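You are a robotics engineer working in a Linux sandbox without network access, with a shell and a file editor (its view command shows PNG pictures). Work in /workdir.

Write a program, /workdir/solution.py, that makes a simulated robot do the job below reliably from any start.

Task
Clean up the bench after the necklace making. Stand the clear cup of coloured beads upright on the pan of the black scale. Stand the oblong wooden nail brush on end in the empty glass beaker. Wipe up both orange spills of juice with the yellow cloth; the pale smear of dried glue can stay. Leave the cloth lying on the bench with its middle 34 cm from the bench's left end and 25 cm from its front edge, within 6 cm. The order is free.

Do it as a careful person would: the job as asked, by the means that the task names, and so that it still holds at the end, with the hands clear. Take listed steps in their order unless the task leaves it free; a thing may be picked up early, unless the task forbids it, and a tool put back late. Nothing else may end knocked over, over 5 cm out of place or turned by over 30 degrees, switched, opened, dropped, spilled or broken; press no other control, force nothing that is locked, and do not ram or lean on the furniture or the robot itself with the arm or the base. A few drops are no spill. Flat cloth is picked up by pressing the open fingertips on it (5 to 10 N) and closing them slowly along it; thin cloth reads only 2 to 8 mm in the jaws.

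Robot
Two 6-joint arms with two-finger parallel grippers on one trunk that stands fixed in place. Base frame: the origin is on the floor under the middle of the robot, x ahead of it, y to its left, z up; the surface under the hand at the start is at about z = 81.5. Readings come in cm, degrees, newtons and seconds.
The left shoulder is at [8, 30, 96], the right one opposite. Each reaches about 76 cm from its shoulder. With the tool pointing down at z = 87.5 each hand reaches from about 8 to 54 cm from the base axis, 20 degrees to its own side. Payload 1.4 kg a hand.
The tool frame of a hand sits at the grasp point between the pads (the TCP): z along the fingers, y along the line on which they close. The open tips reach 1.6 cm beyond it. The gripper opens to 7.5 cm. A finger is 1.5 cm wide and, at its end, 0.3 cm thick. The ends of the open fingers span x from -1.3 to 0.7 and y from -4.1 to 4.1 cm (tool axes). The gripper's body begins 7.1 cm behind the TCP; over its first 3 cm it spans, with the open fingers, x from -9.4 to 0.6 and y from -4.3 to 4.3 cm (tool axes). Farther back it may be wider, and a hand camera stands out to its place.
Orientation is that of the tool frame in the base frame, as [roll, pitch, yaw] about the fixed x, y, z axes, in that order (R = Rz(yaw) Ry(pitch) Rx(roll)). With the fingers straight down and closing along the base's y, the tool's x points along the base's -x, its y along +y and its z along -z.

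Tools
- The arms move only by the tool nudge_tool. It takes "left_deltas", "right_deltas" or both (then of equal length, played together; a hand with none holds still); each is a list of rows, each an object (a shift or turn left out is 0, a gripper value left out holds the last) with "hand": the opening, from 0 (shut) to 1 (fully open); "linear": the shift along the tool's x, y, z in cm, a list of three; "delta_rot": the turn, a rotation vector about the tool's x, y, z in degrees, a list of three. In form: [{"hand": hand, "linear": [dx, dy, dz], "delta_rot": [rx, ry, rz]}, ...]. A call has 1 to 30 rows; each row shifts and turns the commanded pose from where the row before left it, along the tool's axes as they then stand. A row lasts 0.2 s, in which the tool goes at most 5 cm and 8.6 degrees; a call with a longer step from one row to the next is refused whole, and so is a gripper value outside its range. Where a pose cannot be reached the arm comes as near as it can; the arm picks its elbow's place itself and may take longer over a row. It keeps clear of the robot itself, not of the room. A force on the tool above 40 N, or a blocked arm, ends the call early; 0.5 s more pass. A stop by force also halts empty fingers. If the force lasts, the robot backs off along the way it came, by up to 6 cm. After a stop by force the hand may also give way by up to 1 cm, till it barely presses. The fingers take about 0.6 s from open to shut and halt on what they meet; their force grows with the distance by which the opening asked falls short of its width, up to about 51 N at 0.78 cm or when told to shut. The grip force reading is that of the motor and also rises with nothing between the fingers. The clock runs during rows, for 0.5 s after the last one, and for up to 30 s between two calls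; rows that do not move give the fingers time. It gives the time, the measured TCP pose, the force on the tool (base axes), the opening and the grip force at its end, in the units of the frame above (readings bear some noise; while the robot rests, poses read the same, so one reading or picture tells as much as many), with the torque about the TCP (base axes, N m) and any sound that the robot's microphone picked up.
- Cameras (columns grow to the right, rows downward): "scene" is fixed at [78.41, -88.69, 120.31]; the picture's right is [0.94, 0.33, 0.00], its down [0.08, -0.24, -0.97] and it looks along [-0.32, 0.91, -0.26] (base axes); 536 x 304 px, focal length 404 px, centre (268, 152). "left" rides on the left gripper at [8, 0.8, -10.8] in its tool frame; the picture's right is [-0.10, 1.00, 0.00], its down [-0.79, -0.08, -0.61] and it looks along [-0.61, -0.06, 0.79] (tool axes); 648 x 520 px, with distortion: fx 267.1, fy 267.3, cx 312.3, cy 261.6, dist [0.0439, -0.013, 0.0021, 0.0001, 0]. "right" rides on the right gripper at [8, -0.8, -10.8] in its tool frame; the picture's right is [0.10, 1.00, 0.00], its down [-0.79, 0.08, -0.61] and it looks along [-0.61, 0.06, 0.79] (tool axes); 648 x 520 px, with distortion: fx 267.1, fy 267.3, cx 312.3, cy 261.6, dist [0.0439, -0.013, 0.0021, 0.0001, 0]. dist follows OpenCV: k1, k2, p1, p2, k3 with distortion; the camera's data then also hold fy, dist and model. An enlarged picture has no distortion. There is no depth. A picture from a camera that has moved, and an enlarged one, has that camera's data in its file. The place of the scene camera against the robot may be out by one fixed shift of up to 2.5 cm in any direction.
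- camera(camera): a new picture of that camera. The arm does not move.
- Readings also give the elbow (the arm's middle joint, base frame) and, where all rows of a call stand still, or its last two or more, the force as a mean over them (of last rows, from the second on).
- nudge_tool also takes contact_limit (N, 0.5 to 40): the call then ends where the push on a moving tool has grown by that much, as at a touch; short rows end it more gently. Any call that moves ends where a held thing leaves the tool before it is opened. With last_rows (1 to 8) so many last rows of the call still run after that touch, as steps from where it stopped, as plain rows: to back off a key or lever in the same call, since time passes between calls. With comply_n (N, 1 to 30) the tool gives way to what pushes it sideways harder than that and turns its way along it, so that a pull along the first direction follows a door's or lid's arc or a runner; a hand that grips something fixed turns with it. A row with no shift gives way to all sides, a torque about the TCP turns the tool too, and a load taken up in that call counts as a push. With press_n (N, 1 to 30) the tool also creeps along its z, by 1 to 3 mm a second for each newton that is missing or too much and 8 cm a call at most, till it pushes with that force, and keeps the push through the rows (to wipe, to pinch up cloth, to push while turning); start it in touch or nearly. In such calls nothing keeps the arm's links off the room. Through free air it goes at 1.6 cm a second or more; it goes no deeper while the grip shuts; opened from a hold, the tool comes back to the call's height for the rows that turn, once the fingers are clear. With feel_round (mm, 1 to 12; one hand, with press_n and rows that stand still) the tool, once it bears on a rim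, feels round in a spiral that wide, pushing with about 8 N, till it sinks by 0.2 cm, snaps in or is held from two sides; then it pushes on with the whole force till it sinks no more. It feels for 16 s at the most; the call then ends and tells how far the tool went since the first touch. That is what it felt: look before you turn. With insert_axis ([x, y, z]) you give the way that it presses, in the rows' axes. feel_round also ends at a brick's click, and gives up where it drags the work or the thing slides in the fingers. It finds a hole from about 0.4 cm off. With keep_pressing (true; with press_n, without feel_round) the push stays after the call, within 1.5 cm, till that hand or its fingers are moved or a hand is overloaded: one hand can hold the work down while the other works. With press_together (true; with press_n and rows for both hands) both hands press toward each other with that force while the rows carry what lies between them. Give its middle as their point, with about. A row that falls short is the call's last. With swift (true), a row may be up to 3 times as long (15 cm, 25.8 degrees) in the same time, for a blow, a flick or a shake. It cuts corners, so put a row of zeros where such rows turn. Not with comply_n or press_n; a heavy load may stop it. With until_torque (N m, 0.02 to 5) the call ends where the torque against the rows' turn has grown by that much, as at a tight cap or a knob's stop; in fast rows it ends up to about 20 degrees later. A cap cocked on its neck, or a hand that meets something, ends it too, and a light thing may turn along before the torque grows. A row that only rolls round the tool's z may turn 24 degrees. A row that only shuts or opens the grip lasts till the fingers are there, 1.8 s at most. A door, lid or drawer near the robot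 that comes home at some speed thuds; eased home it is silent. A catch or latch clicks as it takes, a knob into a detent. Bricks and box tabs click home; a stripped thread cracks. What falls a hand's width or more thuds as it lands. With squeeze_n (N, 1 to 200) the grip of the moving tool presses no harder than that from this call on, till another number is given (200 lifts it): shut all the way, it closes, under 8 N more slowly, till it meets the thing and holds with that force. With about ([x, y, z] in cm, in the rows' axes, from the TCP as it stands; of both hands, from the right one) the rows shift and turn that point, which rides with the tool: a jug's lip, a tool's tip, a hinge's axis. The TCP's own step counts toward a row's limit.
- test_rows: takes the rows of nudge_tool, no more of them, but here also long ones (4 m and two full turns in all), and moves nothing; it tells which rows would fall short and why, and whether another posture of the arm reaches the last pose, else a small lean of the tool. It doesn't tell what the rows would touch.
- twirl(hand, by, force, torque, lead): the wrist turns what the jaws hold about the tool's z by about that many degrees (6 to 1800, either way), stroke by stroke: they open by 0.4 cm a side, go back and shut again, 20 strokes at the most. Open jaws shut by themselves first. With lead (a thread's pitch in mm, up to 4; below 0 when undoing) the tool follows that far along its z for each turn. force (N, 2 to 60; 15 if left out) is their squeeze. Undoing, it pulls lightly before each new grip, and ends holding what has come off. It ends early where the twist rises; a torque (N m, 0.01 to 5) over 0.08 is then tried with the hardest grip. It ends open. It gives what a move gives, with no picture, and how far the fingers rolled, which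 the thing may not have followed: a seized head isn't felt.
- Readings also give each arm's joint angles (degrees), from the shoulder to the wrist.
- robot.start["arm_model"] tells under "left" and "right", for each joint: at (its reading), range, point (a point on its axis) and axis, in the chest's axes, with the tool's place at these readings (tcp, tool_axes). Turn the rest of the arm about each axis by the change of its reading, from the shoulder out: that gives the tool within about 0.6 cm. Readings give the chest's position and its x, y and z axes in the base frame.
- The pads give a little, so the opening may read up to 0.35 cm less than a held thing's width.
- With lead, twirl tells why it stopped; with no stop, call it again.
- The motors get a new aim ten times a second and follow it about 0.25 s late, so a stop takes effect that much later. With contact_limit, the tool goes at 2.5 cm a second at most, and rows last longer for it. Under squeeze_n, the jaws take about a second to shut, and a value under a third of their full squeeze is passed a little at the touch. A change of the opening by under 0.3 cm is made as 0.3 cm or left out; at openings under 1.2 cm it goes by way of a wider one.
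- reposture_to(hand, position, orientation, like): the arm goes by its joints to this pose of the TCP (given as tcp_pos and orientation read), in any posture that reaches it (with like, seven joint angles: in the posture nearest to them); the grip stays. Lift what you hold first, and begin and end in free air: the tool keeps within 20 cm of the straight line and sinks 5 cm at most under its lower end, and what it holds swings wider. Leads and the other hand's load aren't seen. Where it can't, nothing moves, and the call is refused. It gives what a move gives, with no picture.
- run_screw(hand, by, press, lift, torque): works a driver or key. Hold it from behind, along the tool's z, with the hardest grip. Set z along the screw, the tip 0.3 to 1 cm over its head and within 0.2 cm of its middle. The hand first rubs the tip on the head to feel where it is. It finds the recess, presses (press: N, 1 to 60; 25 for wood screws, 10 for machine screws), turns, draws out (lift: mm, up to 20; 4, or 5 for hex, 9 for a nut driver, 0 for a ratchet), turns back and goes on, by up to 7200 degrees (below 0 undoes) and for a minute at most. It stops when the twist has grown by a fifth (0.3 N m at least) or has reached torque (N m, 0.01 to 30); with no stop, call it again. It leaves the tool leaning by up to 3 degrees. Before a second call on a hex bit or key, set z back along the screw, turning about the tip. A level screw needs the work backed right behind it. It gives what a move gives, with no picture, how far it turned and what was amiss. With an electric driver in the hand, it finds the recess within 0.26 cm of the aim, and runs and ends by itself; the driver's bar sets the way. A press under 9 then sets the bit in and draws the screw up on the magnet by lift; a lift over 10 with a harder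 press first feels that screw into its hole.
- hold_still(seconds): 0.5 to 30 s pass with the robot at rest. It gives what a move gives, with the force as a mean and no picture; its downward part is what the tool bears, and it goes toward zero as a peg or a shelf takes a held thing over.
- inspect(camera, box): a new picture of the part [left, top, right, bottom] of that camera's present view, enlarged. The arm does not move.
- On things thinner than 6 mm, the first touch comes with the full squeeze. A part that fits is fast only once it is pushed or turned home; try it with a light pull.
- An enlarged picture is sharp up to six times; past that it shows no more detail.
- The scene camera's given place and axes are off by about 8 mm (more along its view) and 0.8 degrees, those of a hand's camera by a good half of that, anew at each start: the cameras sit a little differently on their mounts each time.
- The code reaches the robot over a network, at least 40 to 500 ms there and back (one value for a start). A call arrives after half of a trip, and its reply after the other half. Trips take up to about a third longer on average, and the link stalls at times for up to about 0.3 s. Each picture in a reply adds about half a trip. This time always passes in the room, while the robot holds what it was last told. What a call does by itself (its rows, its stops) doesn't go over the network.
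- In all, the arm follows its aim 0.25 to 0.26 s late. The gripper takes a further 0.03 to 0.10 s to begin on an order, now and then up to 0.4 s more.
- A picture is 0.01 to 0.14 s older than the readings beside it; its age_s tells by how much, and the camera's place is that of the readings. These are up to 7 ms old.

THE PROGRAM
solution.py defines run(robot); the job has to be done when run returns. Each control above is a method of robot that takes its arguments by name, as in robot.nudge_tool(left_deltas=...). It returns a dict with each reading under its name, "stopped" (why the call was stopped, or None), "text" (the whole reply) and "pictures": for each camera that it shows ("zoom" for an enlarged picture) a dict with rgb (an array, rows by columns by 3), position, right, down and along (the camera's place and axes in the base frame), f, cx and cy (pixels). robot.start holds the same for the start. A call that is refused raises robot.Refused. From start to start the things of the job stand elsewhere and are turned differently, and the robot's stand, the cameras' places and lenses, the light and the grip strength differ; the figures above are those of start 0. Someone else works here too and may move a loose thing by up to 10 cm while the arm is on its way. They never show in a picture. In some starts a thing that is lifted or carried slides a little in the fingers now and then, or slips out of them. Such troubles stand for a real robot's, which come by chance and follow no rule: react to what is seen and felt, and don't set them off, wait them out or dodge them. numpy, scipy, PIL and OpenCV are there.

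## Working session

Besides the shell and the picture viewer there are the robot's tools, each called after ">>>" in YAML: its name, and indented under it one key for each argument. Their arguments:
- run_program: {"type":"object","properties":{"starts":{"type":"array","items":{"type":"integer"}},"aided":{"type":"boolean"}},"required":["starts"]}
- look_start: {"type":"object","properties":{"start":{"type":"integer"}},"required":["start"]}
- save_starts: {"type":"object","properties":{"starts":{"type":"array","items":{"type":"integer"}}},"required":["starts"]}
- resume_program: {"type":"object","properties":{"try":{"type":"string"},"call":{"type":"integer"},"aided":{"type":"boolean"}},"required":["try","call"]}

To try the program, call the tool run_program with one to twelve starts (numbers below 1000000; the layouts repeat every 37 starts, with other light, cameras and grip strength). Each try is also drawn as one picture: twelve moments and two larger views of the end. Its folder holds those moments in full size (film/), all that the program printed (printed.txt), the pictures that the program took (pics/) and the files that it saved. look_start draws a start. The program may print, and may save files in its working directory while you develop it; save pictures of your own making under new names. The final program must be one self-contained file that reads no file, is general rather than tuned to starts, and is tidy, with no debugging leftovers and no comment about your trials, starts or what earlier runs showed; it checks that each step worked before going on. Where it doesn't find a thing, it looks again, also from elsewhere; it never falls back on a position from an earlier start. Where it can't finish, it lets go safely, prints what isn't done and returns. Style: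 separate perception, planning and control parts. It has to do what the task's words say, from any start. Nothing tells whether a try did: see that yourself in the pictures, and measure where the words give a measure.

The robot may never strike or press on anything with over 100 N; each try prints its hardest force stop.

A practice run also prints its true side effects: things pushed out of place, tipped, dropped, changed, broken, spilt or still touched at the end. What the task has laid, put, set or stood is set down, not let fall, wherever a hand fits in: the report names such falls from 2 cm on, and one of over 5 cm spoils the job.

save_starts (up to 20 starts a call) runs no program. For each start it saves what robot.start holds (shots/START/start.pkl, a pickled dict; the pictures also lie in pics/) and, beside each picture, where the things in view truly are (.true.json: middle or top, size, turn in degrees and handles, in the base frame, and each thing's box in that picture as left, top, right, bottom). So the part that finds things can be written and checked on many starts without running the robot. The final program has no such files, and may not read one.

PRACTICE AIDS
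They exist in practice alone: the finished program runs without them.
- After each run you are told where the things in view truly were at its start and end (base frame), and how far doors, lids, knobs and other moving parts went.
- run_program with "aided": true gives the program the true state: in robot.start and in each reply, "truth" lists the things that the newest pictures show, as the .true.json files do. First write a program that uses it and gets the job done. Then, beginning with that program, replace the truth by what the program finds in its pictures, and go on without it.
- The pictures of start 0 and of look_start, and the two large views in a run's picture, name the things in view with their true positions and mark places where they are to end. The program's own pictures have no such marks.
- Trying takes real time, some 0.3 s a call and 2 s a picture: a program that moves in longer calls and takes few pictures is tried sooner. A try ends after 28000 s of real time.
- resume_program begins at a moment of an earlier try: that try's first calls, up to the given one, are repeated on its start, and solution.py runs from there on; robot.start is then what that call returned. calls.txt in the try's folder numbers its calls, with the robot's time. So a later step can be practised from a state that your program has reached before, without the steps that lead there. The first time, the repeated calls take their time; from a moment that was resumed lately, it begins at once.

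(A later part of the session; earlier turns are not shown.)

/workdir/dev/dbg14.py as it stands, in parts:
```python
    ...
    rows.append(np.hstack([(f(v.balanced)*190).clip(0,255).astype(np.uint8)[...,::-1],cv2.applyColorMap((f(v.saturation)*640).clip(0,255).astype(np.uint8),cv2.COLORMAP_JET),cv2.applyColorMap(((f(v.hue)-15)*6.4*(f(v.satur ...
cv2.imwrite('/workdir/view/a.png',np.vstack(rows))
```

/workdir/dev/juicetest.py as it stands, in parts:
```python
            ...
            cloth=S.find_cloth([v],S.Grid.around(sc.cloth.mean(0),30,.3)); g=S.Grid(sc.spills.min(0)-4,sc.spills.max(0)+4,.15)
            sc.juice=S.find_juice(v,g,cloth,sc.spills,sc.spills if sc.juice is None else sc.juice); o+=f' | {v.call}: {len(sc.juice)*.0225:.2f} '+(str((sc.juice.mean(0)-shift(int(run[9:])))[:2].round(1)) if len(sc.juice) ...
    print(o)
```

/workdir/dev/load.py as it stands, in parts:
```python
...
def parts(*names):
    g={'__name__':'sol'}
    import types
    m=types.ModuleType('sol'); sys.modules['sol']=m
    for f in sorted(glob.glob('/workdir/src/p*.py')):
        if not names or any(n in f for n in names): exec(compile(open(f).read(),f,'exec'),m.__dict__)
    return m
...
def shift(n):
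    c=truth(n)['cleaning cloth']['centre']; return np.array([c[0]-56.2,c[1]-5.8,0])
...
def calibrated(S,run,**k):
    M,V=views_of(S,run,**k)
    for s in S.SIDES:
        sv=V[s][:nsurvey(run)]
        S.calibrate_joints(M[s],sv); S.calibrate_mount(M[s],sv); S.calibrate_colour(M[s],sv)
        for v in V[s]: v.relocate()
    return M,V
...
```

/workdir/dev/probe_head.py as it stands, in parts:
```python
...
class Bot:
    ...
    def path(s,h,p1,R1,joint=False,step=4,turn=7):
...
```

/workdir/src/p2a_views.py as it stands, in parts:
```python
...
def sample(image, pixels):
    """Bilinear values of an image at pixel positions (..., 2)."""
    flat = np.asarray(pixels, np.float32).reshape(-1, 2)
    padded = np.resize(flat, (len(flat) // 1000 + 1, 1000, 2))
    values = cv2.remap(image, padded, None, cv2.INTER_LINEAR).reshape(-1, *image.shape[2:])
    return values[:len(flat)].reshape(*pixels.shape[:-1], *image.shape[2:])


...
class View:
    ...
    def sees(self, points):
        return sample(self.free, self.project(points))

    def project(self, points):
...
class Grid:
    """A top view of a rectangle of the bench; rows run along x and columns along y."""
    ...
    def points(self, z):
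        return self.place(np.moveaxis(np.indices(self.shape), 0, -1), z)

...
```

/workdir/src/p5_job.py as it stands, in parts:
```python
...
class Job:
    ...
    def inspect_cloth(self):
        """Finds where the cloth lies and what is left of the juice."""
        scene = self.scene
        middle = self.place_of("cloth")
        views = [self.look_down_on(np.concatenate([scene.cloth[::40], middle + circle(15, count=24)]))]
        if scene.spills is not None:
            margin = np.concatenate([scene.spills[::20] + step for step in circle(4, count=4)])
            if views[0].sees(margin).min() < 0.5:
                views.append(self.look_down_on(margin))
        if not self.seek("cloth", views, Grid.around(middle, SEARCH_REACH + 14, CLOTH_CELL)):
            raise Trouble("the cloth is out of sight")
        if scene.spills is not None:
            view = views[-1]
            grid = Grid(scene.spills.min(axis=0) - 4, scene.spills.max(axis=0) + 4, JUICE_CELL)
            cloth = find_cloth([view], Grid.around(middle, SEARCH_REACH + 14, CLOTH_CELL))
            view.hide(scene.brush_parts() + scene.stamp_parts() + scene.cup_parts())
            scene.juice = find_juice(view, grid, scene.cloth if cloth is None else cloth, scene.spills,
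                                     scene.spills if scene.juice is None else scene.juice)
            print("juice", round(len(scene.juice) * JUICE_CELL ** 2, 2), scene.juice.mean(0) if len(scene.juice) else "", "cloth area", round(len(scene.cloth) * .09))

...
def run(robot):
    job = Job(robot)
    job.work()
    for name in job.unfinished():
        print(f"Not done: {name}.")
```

```bash
cd /workdir && cat src/p1_geometry.py src/p2a_views.py; cat dev/load.py
```

```text
"""Clears the bench: cup onto the scale, brush into the beaker, spills wiped, cloth laid down.

Lengths are in cm and angles in degrees, in the robot's base frame unless said otherwise.
"""
import heapq
from collections import Counter
from dataclasses import dataclass, replace

import cv2
import numpy as np
from scipy.optimize import least_squares
from scipy.spatial import cKDTree
from scipy.spatial.transform import Rotation

# ======================================================================================
# The job, the sizes of its things, and the robot's geometry
# ======================================================================================

BENCH_Z = 81.5
CLOTH_FROM_LEFT, CLOTH_FROM_FRONT = 34.0, 25.0

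CUP_HEIGHT, CUP_RIM_RADIUS, CUP_FOOT_RADIUS, BEAD_LEVEL = 8.5, 3.7, 2.7, 2.8
BEAKER_HEIGHT, BEAKER_RADIUS = 9.5, 3.5
BRUSH_LENGTH, BRUSH_WIDTH, BRUSH_HEIGHT, BRUSH_BLOCK = 9.5, 3.6, 3.4, 1.9
SCALE_LENGTH, SCALE_WIDTH, SCALE_HEIGHT, PAN_WIDTH, PAN_OFFSET = 22.0, 17.0, 1.8, 14.0, 1.8
STAMP_FOOT, STAMP_KNOB_RADIUS, STAMP_HEIGHT = (6.2, 3.2, 2.0), 1.7, 7.8

SIDES = ("left", "right")
FULL_OPENING = 7.5
X, Y, Z = np.eye(3)


class Trouble(Exception):
    """A step did not work; the caller may recover and try again."""


def rot(axis, degrees):
    """Rotation matrices about the unit vector `axis`, one for each angle."""
    angle = np.radians(np.asarray(degrees, float))[..., None, None]
    cross = np.cross(np.eye(3), axis)
    return np.eye(3) + np.sin(angle) * cross + (1 - np.cos(angle)) * (cross @ cross)


def heading(degrees):
    """The level unit vector with this compass angle."""
    return rot(Z, degrees) @ X


def bearing(vector):
    return np.degrees(np.arctan2(vector[..., 1], vector[..., 0]))


def unit(vectors):
    return vectors / np.linalg.norm(vectors, axis=-1, keepdims=True)


def at_height(point, z):
    return np.array([point[0], point[1], z])


def level_distance(a, b):
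    return np.linalg.norm(np.asarray(a)[..., :2] - np.asarray(b)[..., :2], axis=-1)


def tool_axes(yaw, tilt):
    """Fingers down, then swung by `tilt` towards the heading `yaw`, away from the camera."""
    return rot(Z, yaw) @ rot(Y, 180 - np.asarray(tilt, float))


@dataclass
class Pose:
    """A place and axes, or a stack of them."""

    p: np.ndarray
    R: np.ndarray

    def apply(self, points):
        return self.p + np.asarray(points, float) @ self.R.T

    def local(self, points):
        return (np.asarray(points, float) - self.p) @ self.R

    def times(self, other):
        return Pose(self.p + (self.R @ other.p[..., None])[..., 0], self.R @ other.R)

    def inverse(self):
        back = np.swapaxes(self.R, -1, -2)
        return Pose(-(back @ self.p[..., None])[..., 0], back)

    def __getitem__(self, index):
        stack = np.broadcast_shapes(self.p.shape[:-1], self.R.shape[:-2])
        return Pose(np.broadcast_to(self.p, (*stack, 3))[index],
                    np.broadcast_to(self.R, (*stack, 3, 3))[index])

    def shifted(self, vector):
        return Pose(self.p + vector, self.R)

    def backed(self, distance):
        return self.shifted(-distance * self.R[..., 2])

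    def turn_to(self, other):
        """The turn to the other pose, as a rotation vector in this pose's axes."""
        return Rotation.from_matrix(self.R.T @ other.R).as_rotvec(degrees=True)

    def line_to(self, other, step, turn):
        """Evenly spaced poses after this one, up to the other."""
        twist = self.turn_to(other)
        count = int(np.ceil(max(np.linalg.norm(other.p - self.p) / step,
                                np.linalg.norm(twist) / turn, 1)))
        return [Pose(self.p + t * (other.p - self.p),
                     self.R @ Rotation.from_rotvec(t * twist, degrees=True).as_matrix())
                for t in np.arange(1, count + 1) / count]


class ArmModel:
    """Kinematics and calibration of one arm.

    Joints are base swing, shoulder, elbow, wrist pitch, wrist yaw and roll, as the motors read
    them. The true joints differ by offsets, which leave the TCP in place at the starting posture.
    """

    SHOULDER, UPPER_ARM, FOREARM, ELBOW_BEND, WRIST = 2.0, 26.4, 25.22, 13.76, 7.39
    WRIST_TO_TCP = np.array([4.4, 0.0, 16.65])
    LEAST_ELBOW = 26.0

    def __init__(self, side, start):
        model = start["arm_model"][side]
        self.side, self.sign = side, 1.0 if side == "left" else -1.0
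        self.base = at_height(model["point"][0], model["point"][1][2]) + start["chest position"]
        self.low, self.high = np.delete(np.array(model["range"]), 2, axis=0).T
        self.low[2] = self.LEAST_ELBOW
        self.first_joints = np.delete(start[side + "_joint angles"], 2)
        self.offset, self.drift = np.zeros(6), np.zeros(3)
        self.camera_shift = np.zeros(3)   # true camera place minus the given one, in tool axes
        self.grey = np.full(3, 170.0)     # how this hand's camera shows the bare bench

    def set_offset(self, offset):
        self.offset = offset
        at_wrist = offset * [0, 0, 0, 1, 0.7, 1]
        self.drift = (self.read_pose(self.first_joints).p
                      - self.read_pose(self.first_joints + at_wrist).p)

    def chain(self, q):
        """Elbow, wrist pitch joint, wrist centre, TCP and tool axes of the ideal arm."""
        q = np.asarray(q, float)
        plane = rot(Z, -self.sign * q[..., 0])
        pitch = q[..., 1] + q[..., 2] + q[..., 3]

        def link(length, angle):
            return length * (plane @ rot(Y, angle))[..., 2]

        elbow = self.base + link(self.SHOULDER, 90) + link(self.UPPER_ARM, q[..., 1])
        joint = elbow + link(self.FOREARM, q[..., 1] + q[..., 2] - self.ELBOW_BEND)
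        wrist = joint + link(self.WRIST, pitch)
        axes = (plane @ rot(Y, pitch) @ rot(X, -self.sign * (q[..., 4] - 90))
                @ rot(Z, -self.sign * q[..., 5]))
        return elbow, joint, wrist, wrist + axes @ self.WRIST_TO_TCP, axes

    def read_pose(self, q):
        """The tool's pose as the robot reads it and takes it in commands."""
        return Pose(*self.chain(q)[3:])

    def true_pose(self, q):
        return self.read_pose(q + self.offset).shifted(self.drift)

    def joints_for(self, pose):
        """Joint readings that truly give a pose, or each of a stack; NaN where out of reach."""
        wrist = pose.p - self.drift - pose.R @ self.WRIST_TO_TCP - self.base
        swing = bearing(wrist)
        axes = rot(Z, -swing) @ pose.R
        pitch = np.degrees(np.arctan2(axes[..., 0, 2], axes[..., 2, 2])) % 360
        side = np.degrees(np.arcsin(np.clip(-axes[..., 1, 2], -1, 1)))
        roll = bearing((rot(X, -side) @ rot(Y, -pitch) @ axes)[..., 0])
        out = (np.hypot(wrist[..., 0], wrist[..., 1]) - self.SHOULDER
               - self.WRIST * np.sin(np.radians(pitch)))
        up = wrist[..., 2] - self.WRIST * np.cos(np.radians(pitch))
        cosine = ((out ** 2 + up ** 2 - self.UPPER_ARM ** 2 - self.FOREARM ** 2)
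                  / (2 * self.UPPER_ARM * self.FOREARM))
        bend = np.arccos(np.where(np.abs(cosine) < 1, cosine, np.nan))
        shoulder = np.degrees(np.arctan2(out, up) - np.arctan2(
            self.FOREARM * np.sin(bend), self.UPPER_ARM + self.FOREARM * np.cos(bend)))
        elbow = np.degrees(bend) + self.ELBOW_BEND
        return np.stack([-self.sign * swing, shoulder, elbow, pitch - shoulder - elbow,
                         90 - self.sign * side, -self.sign * roll], axis=-1) - self.offset

    def slack(self, q):
        """Degrees left to the nearest joint limit; negative where there is no such posture."""
        return np.nan_to_num(np.minimum(q - self.low, self.high - q).min(axis=-1), nan=-99)


def finger_corners(opening):
    """Corner points of each finger in the tool frame, shape (2, n, 3)."""
    outline = [(0.6, 1.6, 0.3), (-0.8, 1.6, 0.3), (0.6, -1.0, 0.9), (-3.9, -2.0, 1.2),
               (0.6, -4.8, 2.4), (-6.5, -3.7, 1.8), (-9.6, -4.8, 2.4), (0.6, -7.3, 2.4),
               (-9.6, -6.5, 2.4)]
    return np.array([[(x, side * (opening / 2 + out), z) for x, z, thick in outline
                      for out in (0, thick)] for side in (-1, 1)])


def box_corners(low, high):
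    return np.array([(x, y, z) for x in (low[0], high[0]) for y in (low[1], high[1])
                     for z in (low[2], high[2])], float)


GRIPPER_BODY = box_corners((-9.4, -4.3, -9.9), (0.7, 4.3, -5.6))



# ======================================================================================
# Perception: pictures and where they were taken from
# ======================================================================================

def sample(image, pixels):
    """Bilinear values of an image at pixel positions (..., 2)."""
    flat = np.asarray(pixels, np.float32).reshape(-1, 2)
    padded = np.resize(flat, (len(flat) // 1000 + 1, 1000, 2))
    values = cv2.remap(image, padded, None, cv2.INTER_LINEAR).reshape(-1, *image.shape[2:])
    return values[:len(flat)].reshape(*pixels.shape[:-1], *image.shape[2:])


def disc(radius):
    return cv2.getStructuringElement(cv2.MORPH_ELLIPSE, (2 * int(radius) + 1,) * 2)


def ramp(value, zero, one):
    return np.clip((value - zero) / (one - zero), 0, 1).astype(np.float32)


class View:
    """One picture of a hand camera. Its place follows the present calibration of its arm."""

    def __init__(self, picture, model, joints, opening):
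        self.model, self.joints, self.opening = model, joints, opening
        self.rgb = picture["rgb"]
        self.hand = [*finger_corners(opening), GRIPPER_BODY]
        self.matrix = np.array([[picture["f"], 0, picture["cx"]],
                                [0, picture.get("fy", picture["f"]), picture["cy"]], [0, 0, 1]])
        self.distortion = np.array(picture.get("dist", np.zeros(5)), float)
        axes = Rotation.from_matrix(np.transpose([picture[k] for k in ("right", "down", "along")]))
        self.mount = model.read_pose(joints).inverse().times(
            Pose(np.array(picture["position"]), axes.as_matrix()))
        self.relocate()
        self.lines = self.straight_edges()

    def relocate(self):
        self.tool = self.model.true_pose(self.joints)
        self.camera = self.tool.times(self.mount.shifted(self.model.camera_shift))
        self.free = 1 - self.silhouette([self.tool.apply(part) for part in self.hand], 5)
        self.balanced = (self.rgb / self.model.grey).astype(np.float32)
        self.hue, self.saturation, self.value = cv2.split(
            cv2.cvtColor(cv2.GaussianBlur(self.balanced, (0, 0), 0.7), cv2.COLOR_RGB2HSV))

    def hide(self, parts):
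        """Leaves convex parts out of all later searches in this picture."""
        self.free = self.free * (1 - self.silhouette(parts, 5))

    def sees(self, points):
        return sample(self.free, self.project(points))

    def project(self, points):
        local = self.camera.local(points)
        depth = np.maximum(local[..., 2], 1e-3)
        x, y = np.clip(local[..., 0] / depth, -9, 9), np.clip(local[..., 1] / depth, -9, 9)
        r2 = np.minimum(x * x + y * y, 3.5)
        k1, k2, p1, p2, k3 = self.distortion
        gain = 1 + r2 * (k1 + r2 * (k2 + r2 * k3))
        return np.stack([x * gain + 2 * p1 * x * y + p2 * (r2 + 2 * x * x),
                         y * gain + 2 * p2 * x * y + p1 * (r2 + 2 * y * y)],
                        axis=-1) * np.diag(self.matrix)[:2] + self.matrix[:2, 2]

    def rays(self, pixels):
        """Unit lines of sight in the camera's axes."""
        flat = cv2.undistortPoints(np.reshape(pixels, (-1, 1, 2)).astype(float),
                                   self.matrix, self.distortion)
        return unit(np.insert(flat, 2, 1, axis=-1)).reshape(*np.shape(pixels)[:-1], 3)

    def onto(self, pixels, z):
        """Where the lines of sight meet the height z; NaN where they do not."""
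        rays = self.rays(pixels) @ self.camera.R.T
        fall = np.where(rays[..., 2:] < -0.05, rays[..., 2:], np.nan)
        return self.camera.p + rays * (z - self.camera.p[2]) / fall

    def silhouette(self, parts, margin):
        """Mask of convex parts, each given by its corners, widened by `margin` pixels."""
        mask = np.zeros(self.rgb.shape[:2], np.uint8)
        for corners in parts:
            if self.camera.local(corners)[:, 2].min() > 0.5:
                cv2.fillConvexPoly(mask, cv2.convexHull(self.project(corners).astype(np.int32)), 1)
        return cv2.dilate(mask, disc(margin)).astype(np.float32)

    def straight_edges(self):
        """End pixels of the long straight edges, without those of the hand and the cloth."""
        grey = (255 * (cv2.cvtColor(self.rgb, cv2.COLOR_RGB2GRAY) / 255) ** 0.7).astype(np.uint8)
        found = cv2.createLineSegmentDetector().detect(grey)[0]
        ends = np.zeros((0, 2, 2)) if found is None else found.reshape(-1, 2, 2).astype(float)
        yellow = cv2.inRange(cv2.cvtColor(self.rgb, cv2.COLOR_RGB2HSV), (17, 140, 50), (29, 255, 255))
        usable = cv2.erode(self.free, disc(10)) * (cv2.dilate(yellow, disc(3)) == 0)
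        along = np.linspace(ends[:, 0], ends[:, 1], 7, axis=1)
        return ends[(np.linalg.norm(ends[:, 0] - ends[:, 1], axis=1) > 18)
                    & (sample(usable, along).mean(axis=1) > 0.7)]


def calibrate_joints(model, views):
    """Finds an arm's joint offsets: the room's edges must run along the base frame's axes."""
    owner = np.concatenate([np.full(len(view.lines), i) for i, view in enumerate(views)])
    rays = np.concatenate([view.rays(view.lines) @ view.mount.R.T for view in views])
    length = np.concatenate([np.linalg.norm(np.diff(view.lines, axis=1)[:, 0], axis=1)
                             for view in views])
    normals, middles = unit(np.cross(rays[:, 0], rays[:, 1])), unit(rays.sum(axis=1))
    joints = np.array([view.joints for view in views])
    noise = np.radians(0.3) + 0.5 / length
    spread = np.array([1.0, 3.0, 1.5, 3.5])

    def misfit(guess):
        axes = model.read_pose(joints + np.insert(guess, 1, [0, 0])).R[owner]
        slant = np.einsum("nij,nj->ni", axes, normals)
        aside = np.sqrt(np.maximum(1 - np.einsum("nij,nj->ni", axes, middles) ** 2, 0.04))
        return np.abs(slant / aside).min(axis=1)

    def residuals(guess, width):
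        error = misfit(guess) / (noise + np.radians(width))
        return np.append(2 * np.sqrt(1 - np.exp(-error ** 2 / 4) + 1e-9), guess / spread)

    grid = [np.array([0, pitch, 0, roll], float)
            for pitch in np.arange(-7.5, 8, 1.5) for roll in np.arange(-9, 10, 1.5)]
    guess = min(grid, key=lambda g: np.sum(residuals(g, 1.2) ** 2))
    for width in (1.0, 0.4, 0.0):
        guess = least_squares(residuals, guess, args=(width,), max_nfev=30).x
    model.set_offset(np.insert(guess, 1, [0, 0]))
    for view in views:
        view.relocate()


def calibrate_mount(model, views):
    """Finds where the camera sits on the open hand, from the fingertips in its pictures."""
    brightest = np.max([cv2.GaussianBlur(view.rgb.max(axis=2), (3, 3), 0) for view in views], axis=0)
    view = views[-1]
    tips = np.array([(0.5, side * (view.opening / 2 + 0.2), 1.57) for side in (-1, 1)])
    seen = []
    for column, row in view.project(view.tool.apply(tips)).astype(int):
        patch = brightest[row - 30:row + 45, column - 35:column + 35]
        dark = patch < (np.percentile(patch, 3) + np.median(patch[:10])) / 2
        _, labels, stats, _ = cv2.connectedComponentsWithStats(dark.astype(np.uint8))
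        if len(stats) < 2:
            return
        rows, columns = np.nonzero(labels == 1 + stats[1:, cv2.CC_STAT_AREA].argmax())
        end = rows <= rows.min() + 1
        seen.append((columns[end].mean() + column - 35, rows.min() - 0.5 + row - 30))

    def residuals(shift):
        error = view.project(view.tool.apply(tips + model.camera_shift - shift)) - seen
        return np.append(error / 0.7, shift / 0.4)

    fit = least_squares(residuals, np.zeros(3))
    if np.abs(fit.fun).max() < 5:
        model.camera_shift = fit.x
    for view in views:
        view.relocate()


def calibrate_colour(model, views):
    """Takes the bare bench top as the camera's neutral grey."""
    spots = Grid((24, -60), (60, 60), 1.0).points(BENCH_Z)
    colours = np.concatenate([sample(view.rgb, view.project(spots))[view.sees(spots) > 0.5]
                              for view in views]).astype(float)
    colours = colours[(colours.min(axis=1) > 0.78 * colours.max(axis=1)) & (colours[:, 1] > 70)]
    model.grey = np.median(colours, axis=0)
    for view in views:
        view.relocate()


class Grid:
    """A top view of a rectangle of the bench; rows run along x and columns along y."""

    def __init__(self, low, high, cell):
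        self.low, self.cell = np.array(low[:2], float), cell
        self.shape = tuple(np.ceil((np.array(high[:2]) - self.low) / cell).astype(int))

    @classmethod
    def around(cls, point, reach, cell):
        return cls(point[:2] - reach, point[:2] + reach, cell)

    def place(self, cells, z):
        return np.insert(self.low + np.asarray(cells) * self.cell, 2, z, axis=-1)

    def points(self, z):
        return self.place(np.moveaxis(np.indices(self.shape), 0, -1), z)

    def read(self, image, points):
        return sample(image, ((points[..., :2] - self.low) / self.cell)[..., ::-1])

    def offsets(self, reach):
        """Level offsets of the cells of a square kernel from its middle."""
        count = int(reach / self.cell) + 1
        return (np.moveaxis(np.indices((2 * count + 1,) * 2), 0, -1) - count) * self.cell
import pickle, cv2, numpy as np, sys, os, glob
sys.path.insert(0,'/workdir/dev')
def load(run,limit=10**9,decode=True):
    out=[]
    with open(f'/workdir/runs/{run}/rec.pkl','rb') as f:
        while len(out)<limit:
            try: name,kw,r=pickle.load(f)
            except EOFError: break
            for p in r.get('pictures',{}).values() if decode else (): p['rgb']=cv2.imdecode(p['rgb'],1)
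            out.append((name,kw,r))
    return out
def parts(*names):
    g={'__name__':'sol'}
    import types
    m=types.ModuleType('sol'); sys.modules['sol']=m
    for f in sorted(glob.glob('/workdir/src/p*.py')):
        if not names or any(n in f for n in names): exec(compile(open(f).read(),f,'exec'),m.__dict__)
    return m
import json
np.set_printoptions(suppress=True,precision=2,linewidth=200)
STARTS=[0,1,2,3,5,10,11,12,16,17,23,32]
def truth(n):
    d={}
    for f in glob.glob(f'/workdir/shots/{n%37}/pics/*.true.json'):
        d.update({t['name']:t for t in json.load(open(f))['things']})
    return d
def shift(n):
    c=truth(n)['cleaning cloth']['centre']; return np.array([c[0]-56.2,c[1]-5.8,0])
def views_of(S,run,start_pics=False,limit=10**9,keep=lambda i,n:True):
    L=load(run,limit,False); st=L[0][2]; M={s:S.ArmModel(s,st) for s in S.SIDES}; V={s:[] for s in S.SIDES}; last=st
    for i,(n,k,r) in enumerate(L):
        if 'time' in r: last=r
        for c,p in r.get('pictures',{}).items():
            if c in M and (i or start_pics) and (i<40 or keep(i,len(L))):
                p['rgb']=cv2.imdecode(p['rgb'],1); v=S.View(p,M[c],np.delete(last[c+'_joint angles'],2),last[c+'_gripper_width']); v.call=i; v.side=c; v.state=last; V[c].append(v)
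    return M,V
def calibrated(S,run,**k):
    M,V=views_of(S,run,**k)
    for s in S.SIDES:
        sv=V[s][:nsurvey(run)]
        S.calibrate_joints(M[s],sv); S.calibrate_mount(M[s],sv); S.calibrate_colour(M[s],sv)
        for v in V[s]: v.relocate()
    return M,V
def nsurvey(run): return 5 if run[:3]=='009' else 6 if int(run[:3])<16 else 8
```

```bash
cd /workdir && cat > dev/cardv.py <<'EOF'
"""cardv.py RUN : top views round the card in each picture that shows it"""
import sys,warnings; sys.path.insert(0,'/workdir/dev'); warnings.simplefilter('ignore')
from load import *
S=parts(); run=sys.argv[1]; n=int(run.split('start')[1]); sh=shift(n)
M,V=calibrated(S,run); A=sorted(V['left']+V['right'],key=lambda v:v.call)
g=S.Grid(np.array([20,0])+sh[:2],np.array([56,40])+sh[:2],.2); P=g.points(81.5); ims=[]
for v in A:
    if v.sees(np.array([[32,y,81.5] for y in (21,24,27,30,33)])+sh).mean()<.5 or v.call<int(sys.argv[2]): continue
    im=(S.sample(v.balanced,v.project(P))*190).clip(0,255).astype(np.uint8)[::-1,::-1,::-1].copy()
    cv2.rectangle(im,(int((40-33.4)*5),int((56-35.8)*5)),(int((40-20.6)*5),int((56-28.2)*5)),(255,0,0),1)
    cv2.putText(im,f'{v.call}',(4,14),0,.5,(0,0,255),1); ims.append(im)
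while len(ims)%6: ims.append(np.zeros_like(ims[0]))
cv2.imwrite('/workdir/view/a.png',np.vstack([np.hstack(ims[i:i+6]) for i in range(0,len(ims),6)]))
EOF
python3 dev/cardv.py 020_start32 10
```

```text
(no output)
```

View /workdir/view/a.png

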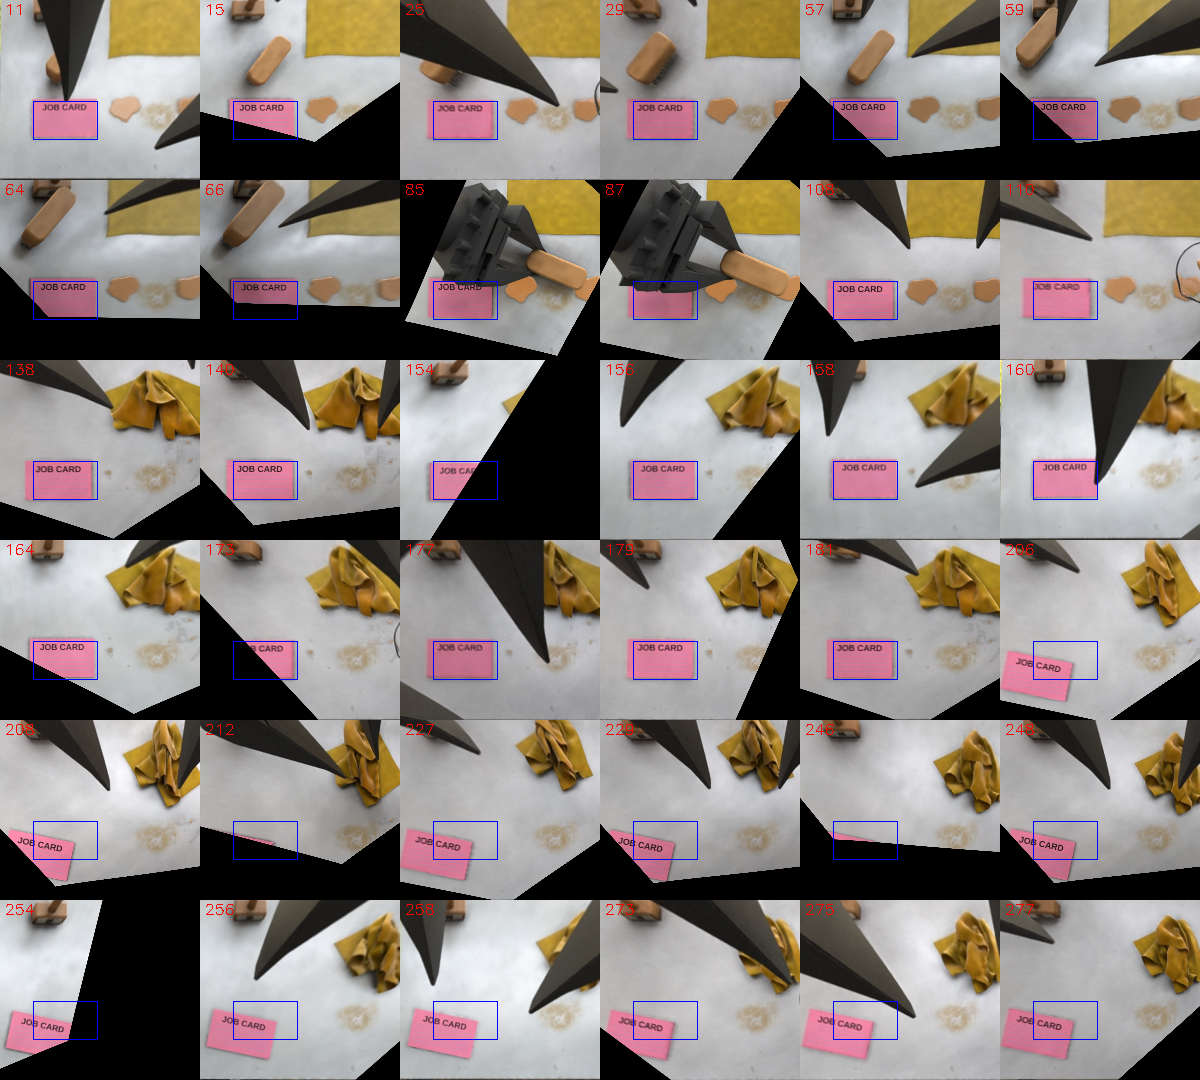

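```bash
cd /workdir && ls runs | tr '\n' ' '; for r in runs/01[4-9]* runs/020*; do n=${r##*start}; echo "== $r"; grep -E "^juice" $r/printed.txt | tr '\n' ';' | cut -c1-420; echo; done
```

```text
003_start1 004_start0 005_start3 005_start4 006_start0 007_start0 008_start0 009_start0 009_start1 009_start10 009_start11 009_start12 009_start16 009_start17 009_start2 009_start23 009_start3 009_start32 009_start5 010_start0 011_start0 011_start3 012_start0 013_start0 014_start0 014_start32 015_start23 015_start27 015_start32 015_start4 016_start1 016_start10 016_start22 016_start27 016_start32 016_start4 017_start43 017_start44 017_start45 017_start46 017_start50 017_start51 018_start15 018_start35 018_start36 018_start47 018_start60 018_start69 019_start69 020_start27 020_start32 020_start38 020_start60 020_start69 == runs/014_start0

== runs/014_start32

== runs/015_start23

== runs/015_start27

== runs/015_start32

== runs/015_start4

== runs/016_start1

== runs/016_start10

== runs/016_start22

== runs/016_start27

== runs/016_start32

== runs/016_start4

== runs/017_start43

== runs/017_start44

== runs/017_start45

== runs/017_start46

== runs/017_start50

== runs/017_start51

== runs/018_start15

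== runs/018_start35

== runs/018_start36

== runs/018_start47

== runs/018_start60

== runs/018_start69

== runs/019_start69

== runs/020_start27

== runs/020_start32

== runs/020_start38

== runs/020_start60

== runs/020_start69
```

```bash
cd /workdir && for r in runs/01[4-9]* runs/020*; do [ -f $r/out.txt ] || continue; j=$(grep -aE "juice [0-9]" $r/out.txt | sed 's/.*juice //; s/cloth area/A/' | tr '\n' ';' | cut -c1-330); [ -n "$j" ] && echo "${r##*/}: $j"; done; cat dev/build.sh dev/rec.py dev/sum.py
```

```text
014_start0: 42.7 [34.31  8.79 81.5 ] A 468;1.06 [29.22  5.66 81.5 ] A 217;0.0  A 133;0.0  A 115;
018_start15: 42.16 [34.33 -1.29 81.5 ] A 563;0.0  A 196;
018_start35: 44.17 [33.43 -1.84 81.5 ] A 570;21.08 [33.31  4.43 81.5 ] A 151;0.34 [ 34.27 -20.55  81.5 ] A 123;
018_start36: 42.52 [34.01 -5.66 81.5 ] A 559;1.24 [ 33.97 -10.51  81.5 ] A 220;0.07 [32.05  1.4  81.5 ] A 165;
018_start47: 43.18 [34.27 -6.21 81.5 ] A 538;0.0  A 203;
018_start60: 42.52 [39.07 33.9  81.5 ] A 537;34.74 [40.23 42.28 81.5 ] A 135;
018_start69: 47.74 [34.46 -4.99 81.5 ] A 565;5.62 [ 35.75 -12.09  81.5 ] A 166;
020_start27: 43.42 [33.84  7.98 81.5 ] A 561;0.0  A 212;0.0  A 153;
020_start32: 43.22 [33.91 -5.88 81.5 ] A 560;1.01 [33.94 -2.25 81.5 ] A 197;0.38 [ 35.04 -12.55  81.5 ] A 137;0.0  A 120;0.0  A 123;
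020_start38: 43.49 [33.89 39.08 81.5 ] A 553;0.25 [33.32 47.92 81.5 ] A 150;
020_start60: 42.34 [39.02 34.21 81.5 ] A 554;0.0  A 194;
020_start69: 43.74 [33.89 -5.86 81.5 ] A 552;1.75 [ 35.01 -11.98  81.5 ] A 180;0.0  A 160;
#!/bin/bash
cd /workdir; cat src/p*.py > solution.py
for f in "$@"; do [ "$f" = dev ] && cat dev/rec.py >> solution.py || cat "$f" >> solution.py; done
python -m py_compile solution.py && wc -l solution.py


# ---- development recorder
import pickle as _pk, sys as _sys, time as _tm, traceback as _tb
_run = run
class _Rec:
    def __init__(s, robot):
        s._r = robot; s.start = robot.start; s.Refused = robot.Refused; s._f = open('rec.pkl', 'wb'); s._n = 0; s._put('start', {}, robot.start)
    def _put(s, name, kw, r):
        r = dict(r)
        r['pictures'] = {c: {**p, 'rgb': cv2.imencode('.png', p['rgb'])[1]} for c, p in r.get('pictures', {}).items()}
        _pk.dump((name, kw, r), s._f); s._f.flush()
        if 'time' in r: _Out.t = r['time']
        _Out.n = s._n; s._n += 1
    def __getattr__(s, name):
        def f(**kw):
            r = getattr(s._r, name)(**kw); s._put(name, kw, r); return r
        return f
class _Out:
    t = 0; n = 0
    def __init__(s): s.f = open('out.txt', 'w', buffering=1); s.new = True
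    def write(s, x):
        if s.new: s.f.write(f'[{_Out.n} {_Out.t:.0f}s] ')
        s.f.write(x); s.new = x.endswith('\n')
    def flush(s): pass
def run(robot):
    old = _sys.stdout; _sys.stdout = _Out(); t0 = _tm.time()
    np.set_printoptions(suppress=True, precision=2, linewidth=200)
    try: _run(_Rec(robot))
    except Exception: print(_tb.format_exc()); raise
    finally:
        print('real', round(_tm.time() - t0), 'cpu', round(_tm.process_time())); _sys.stdout = old
"""sum.py NNN : compact log of each run of a batch"""
import sys,glob,re,os
for d in sorted(glob.glob(f'/workdir/runs/{sys.argv[1]}_start*'),key=os.path.getmtime):
    L=open(d+'/out.txt').read().replace('array','').replace('np.float64','').splitlines(); out=[]
    for l in L:
        m=re.match(r'\[(\d+) (\d+)s\] (.*)',l)
        if not m: continue
        c,t,x=m.groups(); x=re.sub(r'[\[\]()]','',x); x=re.sub(r'\s+',' ',x)
        if re.search(r'Looking again|Planning anew|Not done|Error|not seen|Traceback',x): out.append(f'\n   !{c} {x[:110]}\n    ')
        elif x.startswith('cup grip'): out.append('cg'+x[8:]+';')
        elif x.startswith('rim share'): out.append('rim '+x.split()[2][:4]+';')
        elif x.startswith('wood in'): out.append('wood '+x.split()[3][:4]+';')
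        elif x.startswith('brush down'): out.append('bz '+x.split()[-1]+';')
        elif x.startswith('down'): out.append('dn F'+x.split()[-1]+';')
        elif x.startswith('pinched'): out.append('pinch '+x.split()[1]+';')
        elif x.startswith('dragged'): out.append('drag '+x.split()[1]+';')
        elif x.startswith('juice'): out.append('J '+x.split()[1]+' A'+x.split()[-1]+';')
        elif x.startswith('push'): out.append('PUSH;')
        elif x.startswith('real'): out.append(f'END {t}s '+x)
    print(os.path.basename(d),' '.join(out).replace('\n     \n','\n'))
```

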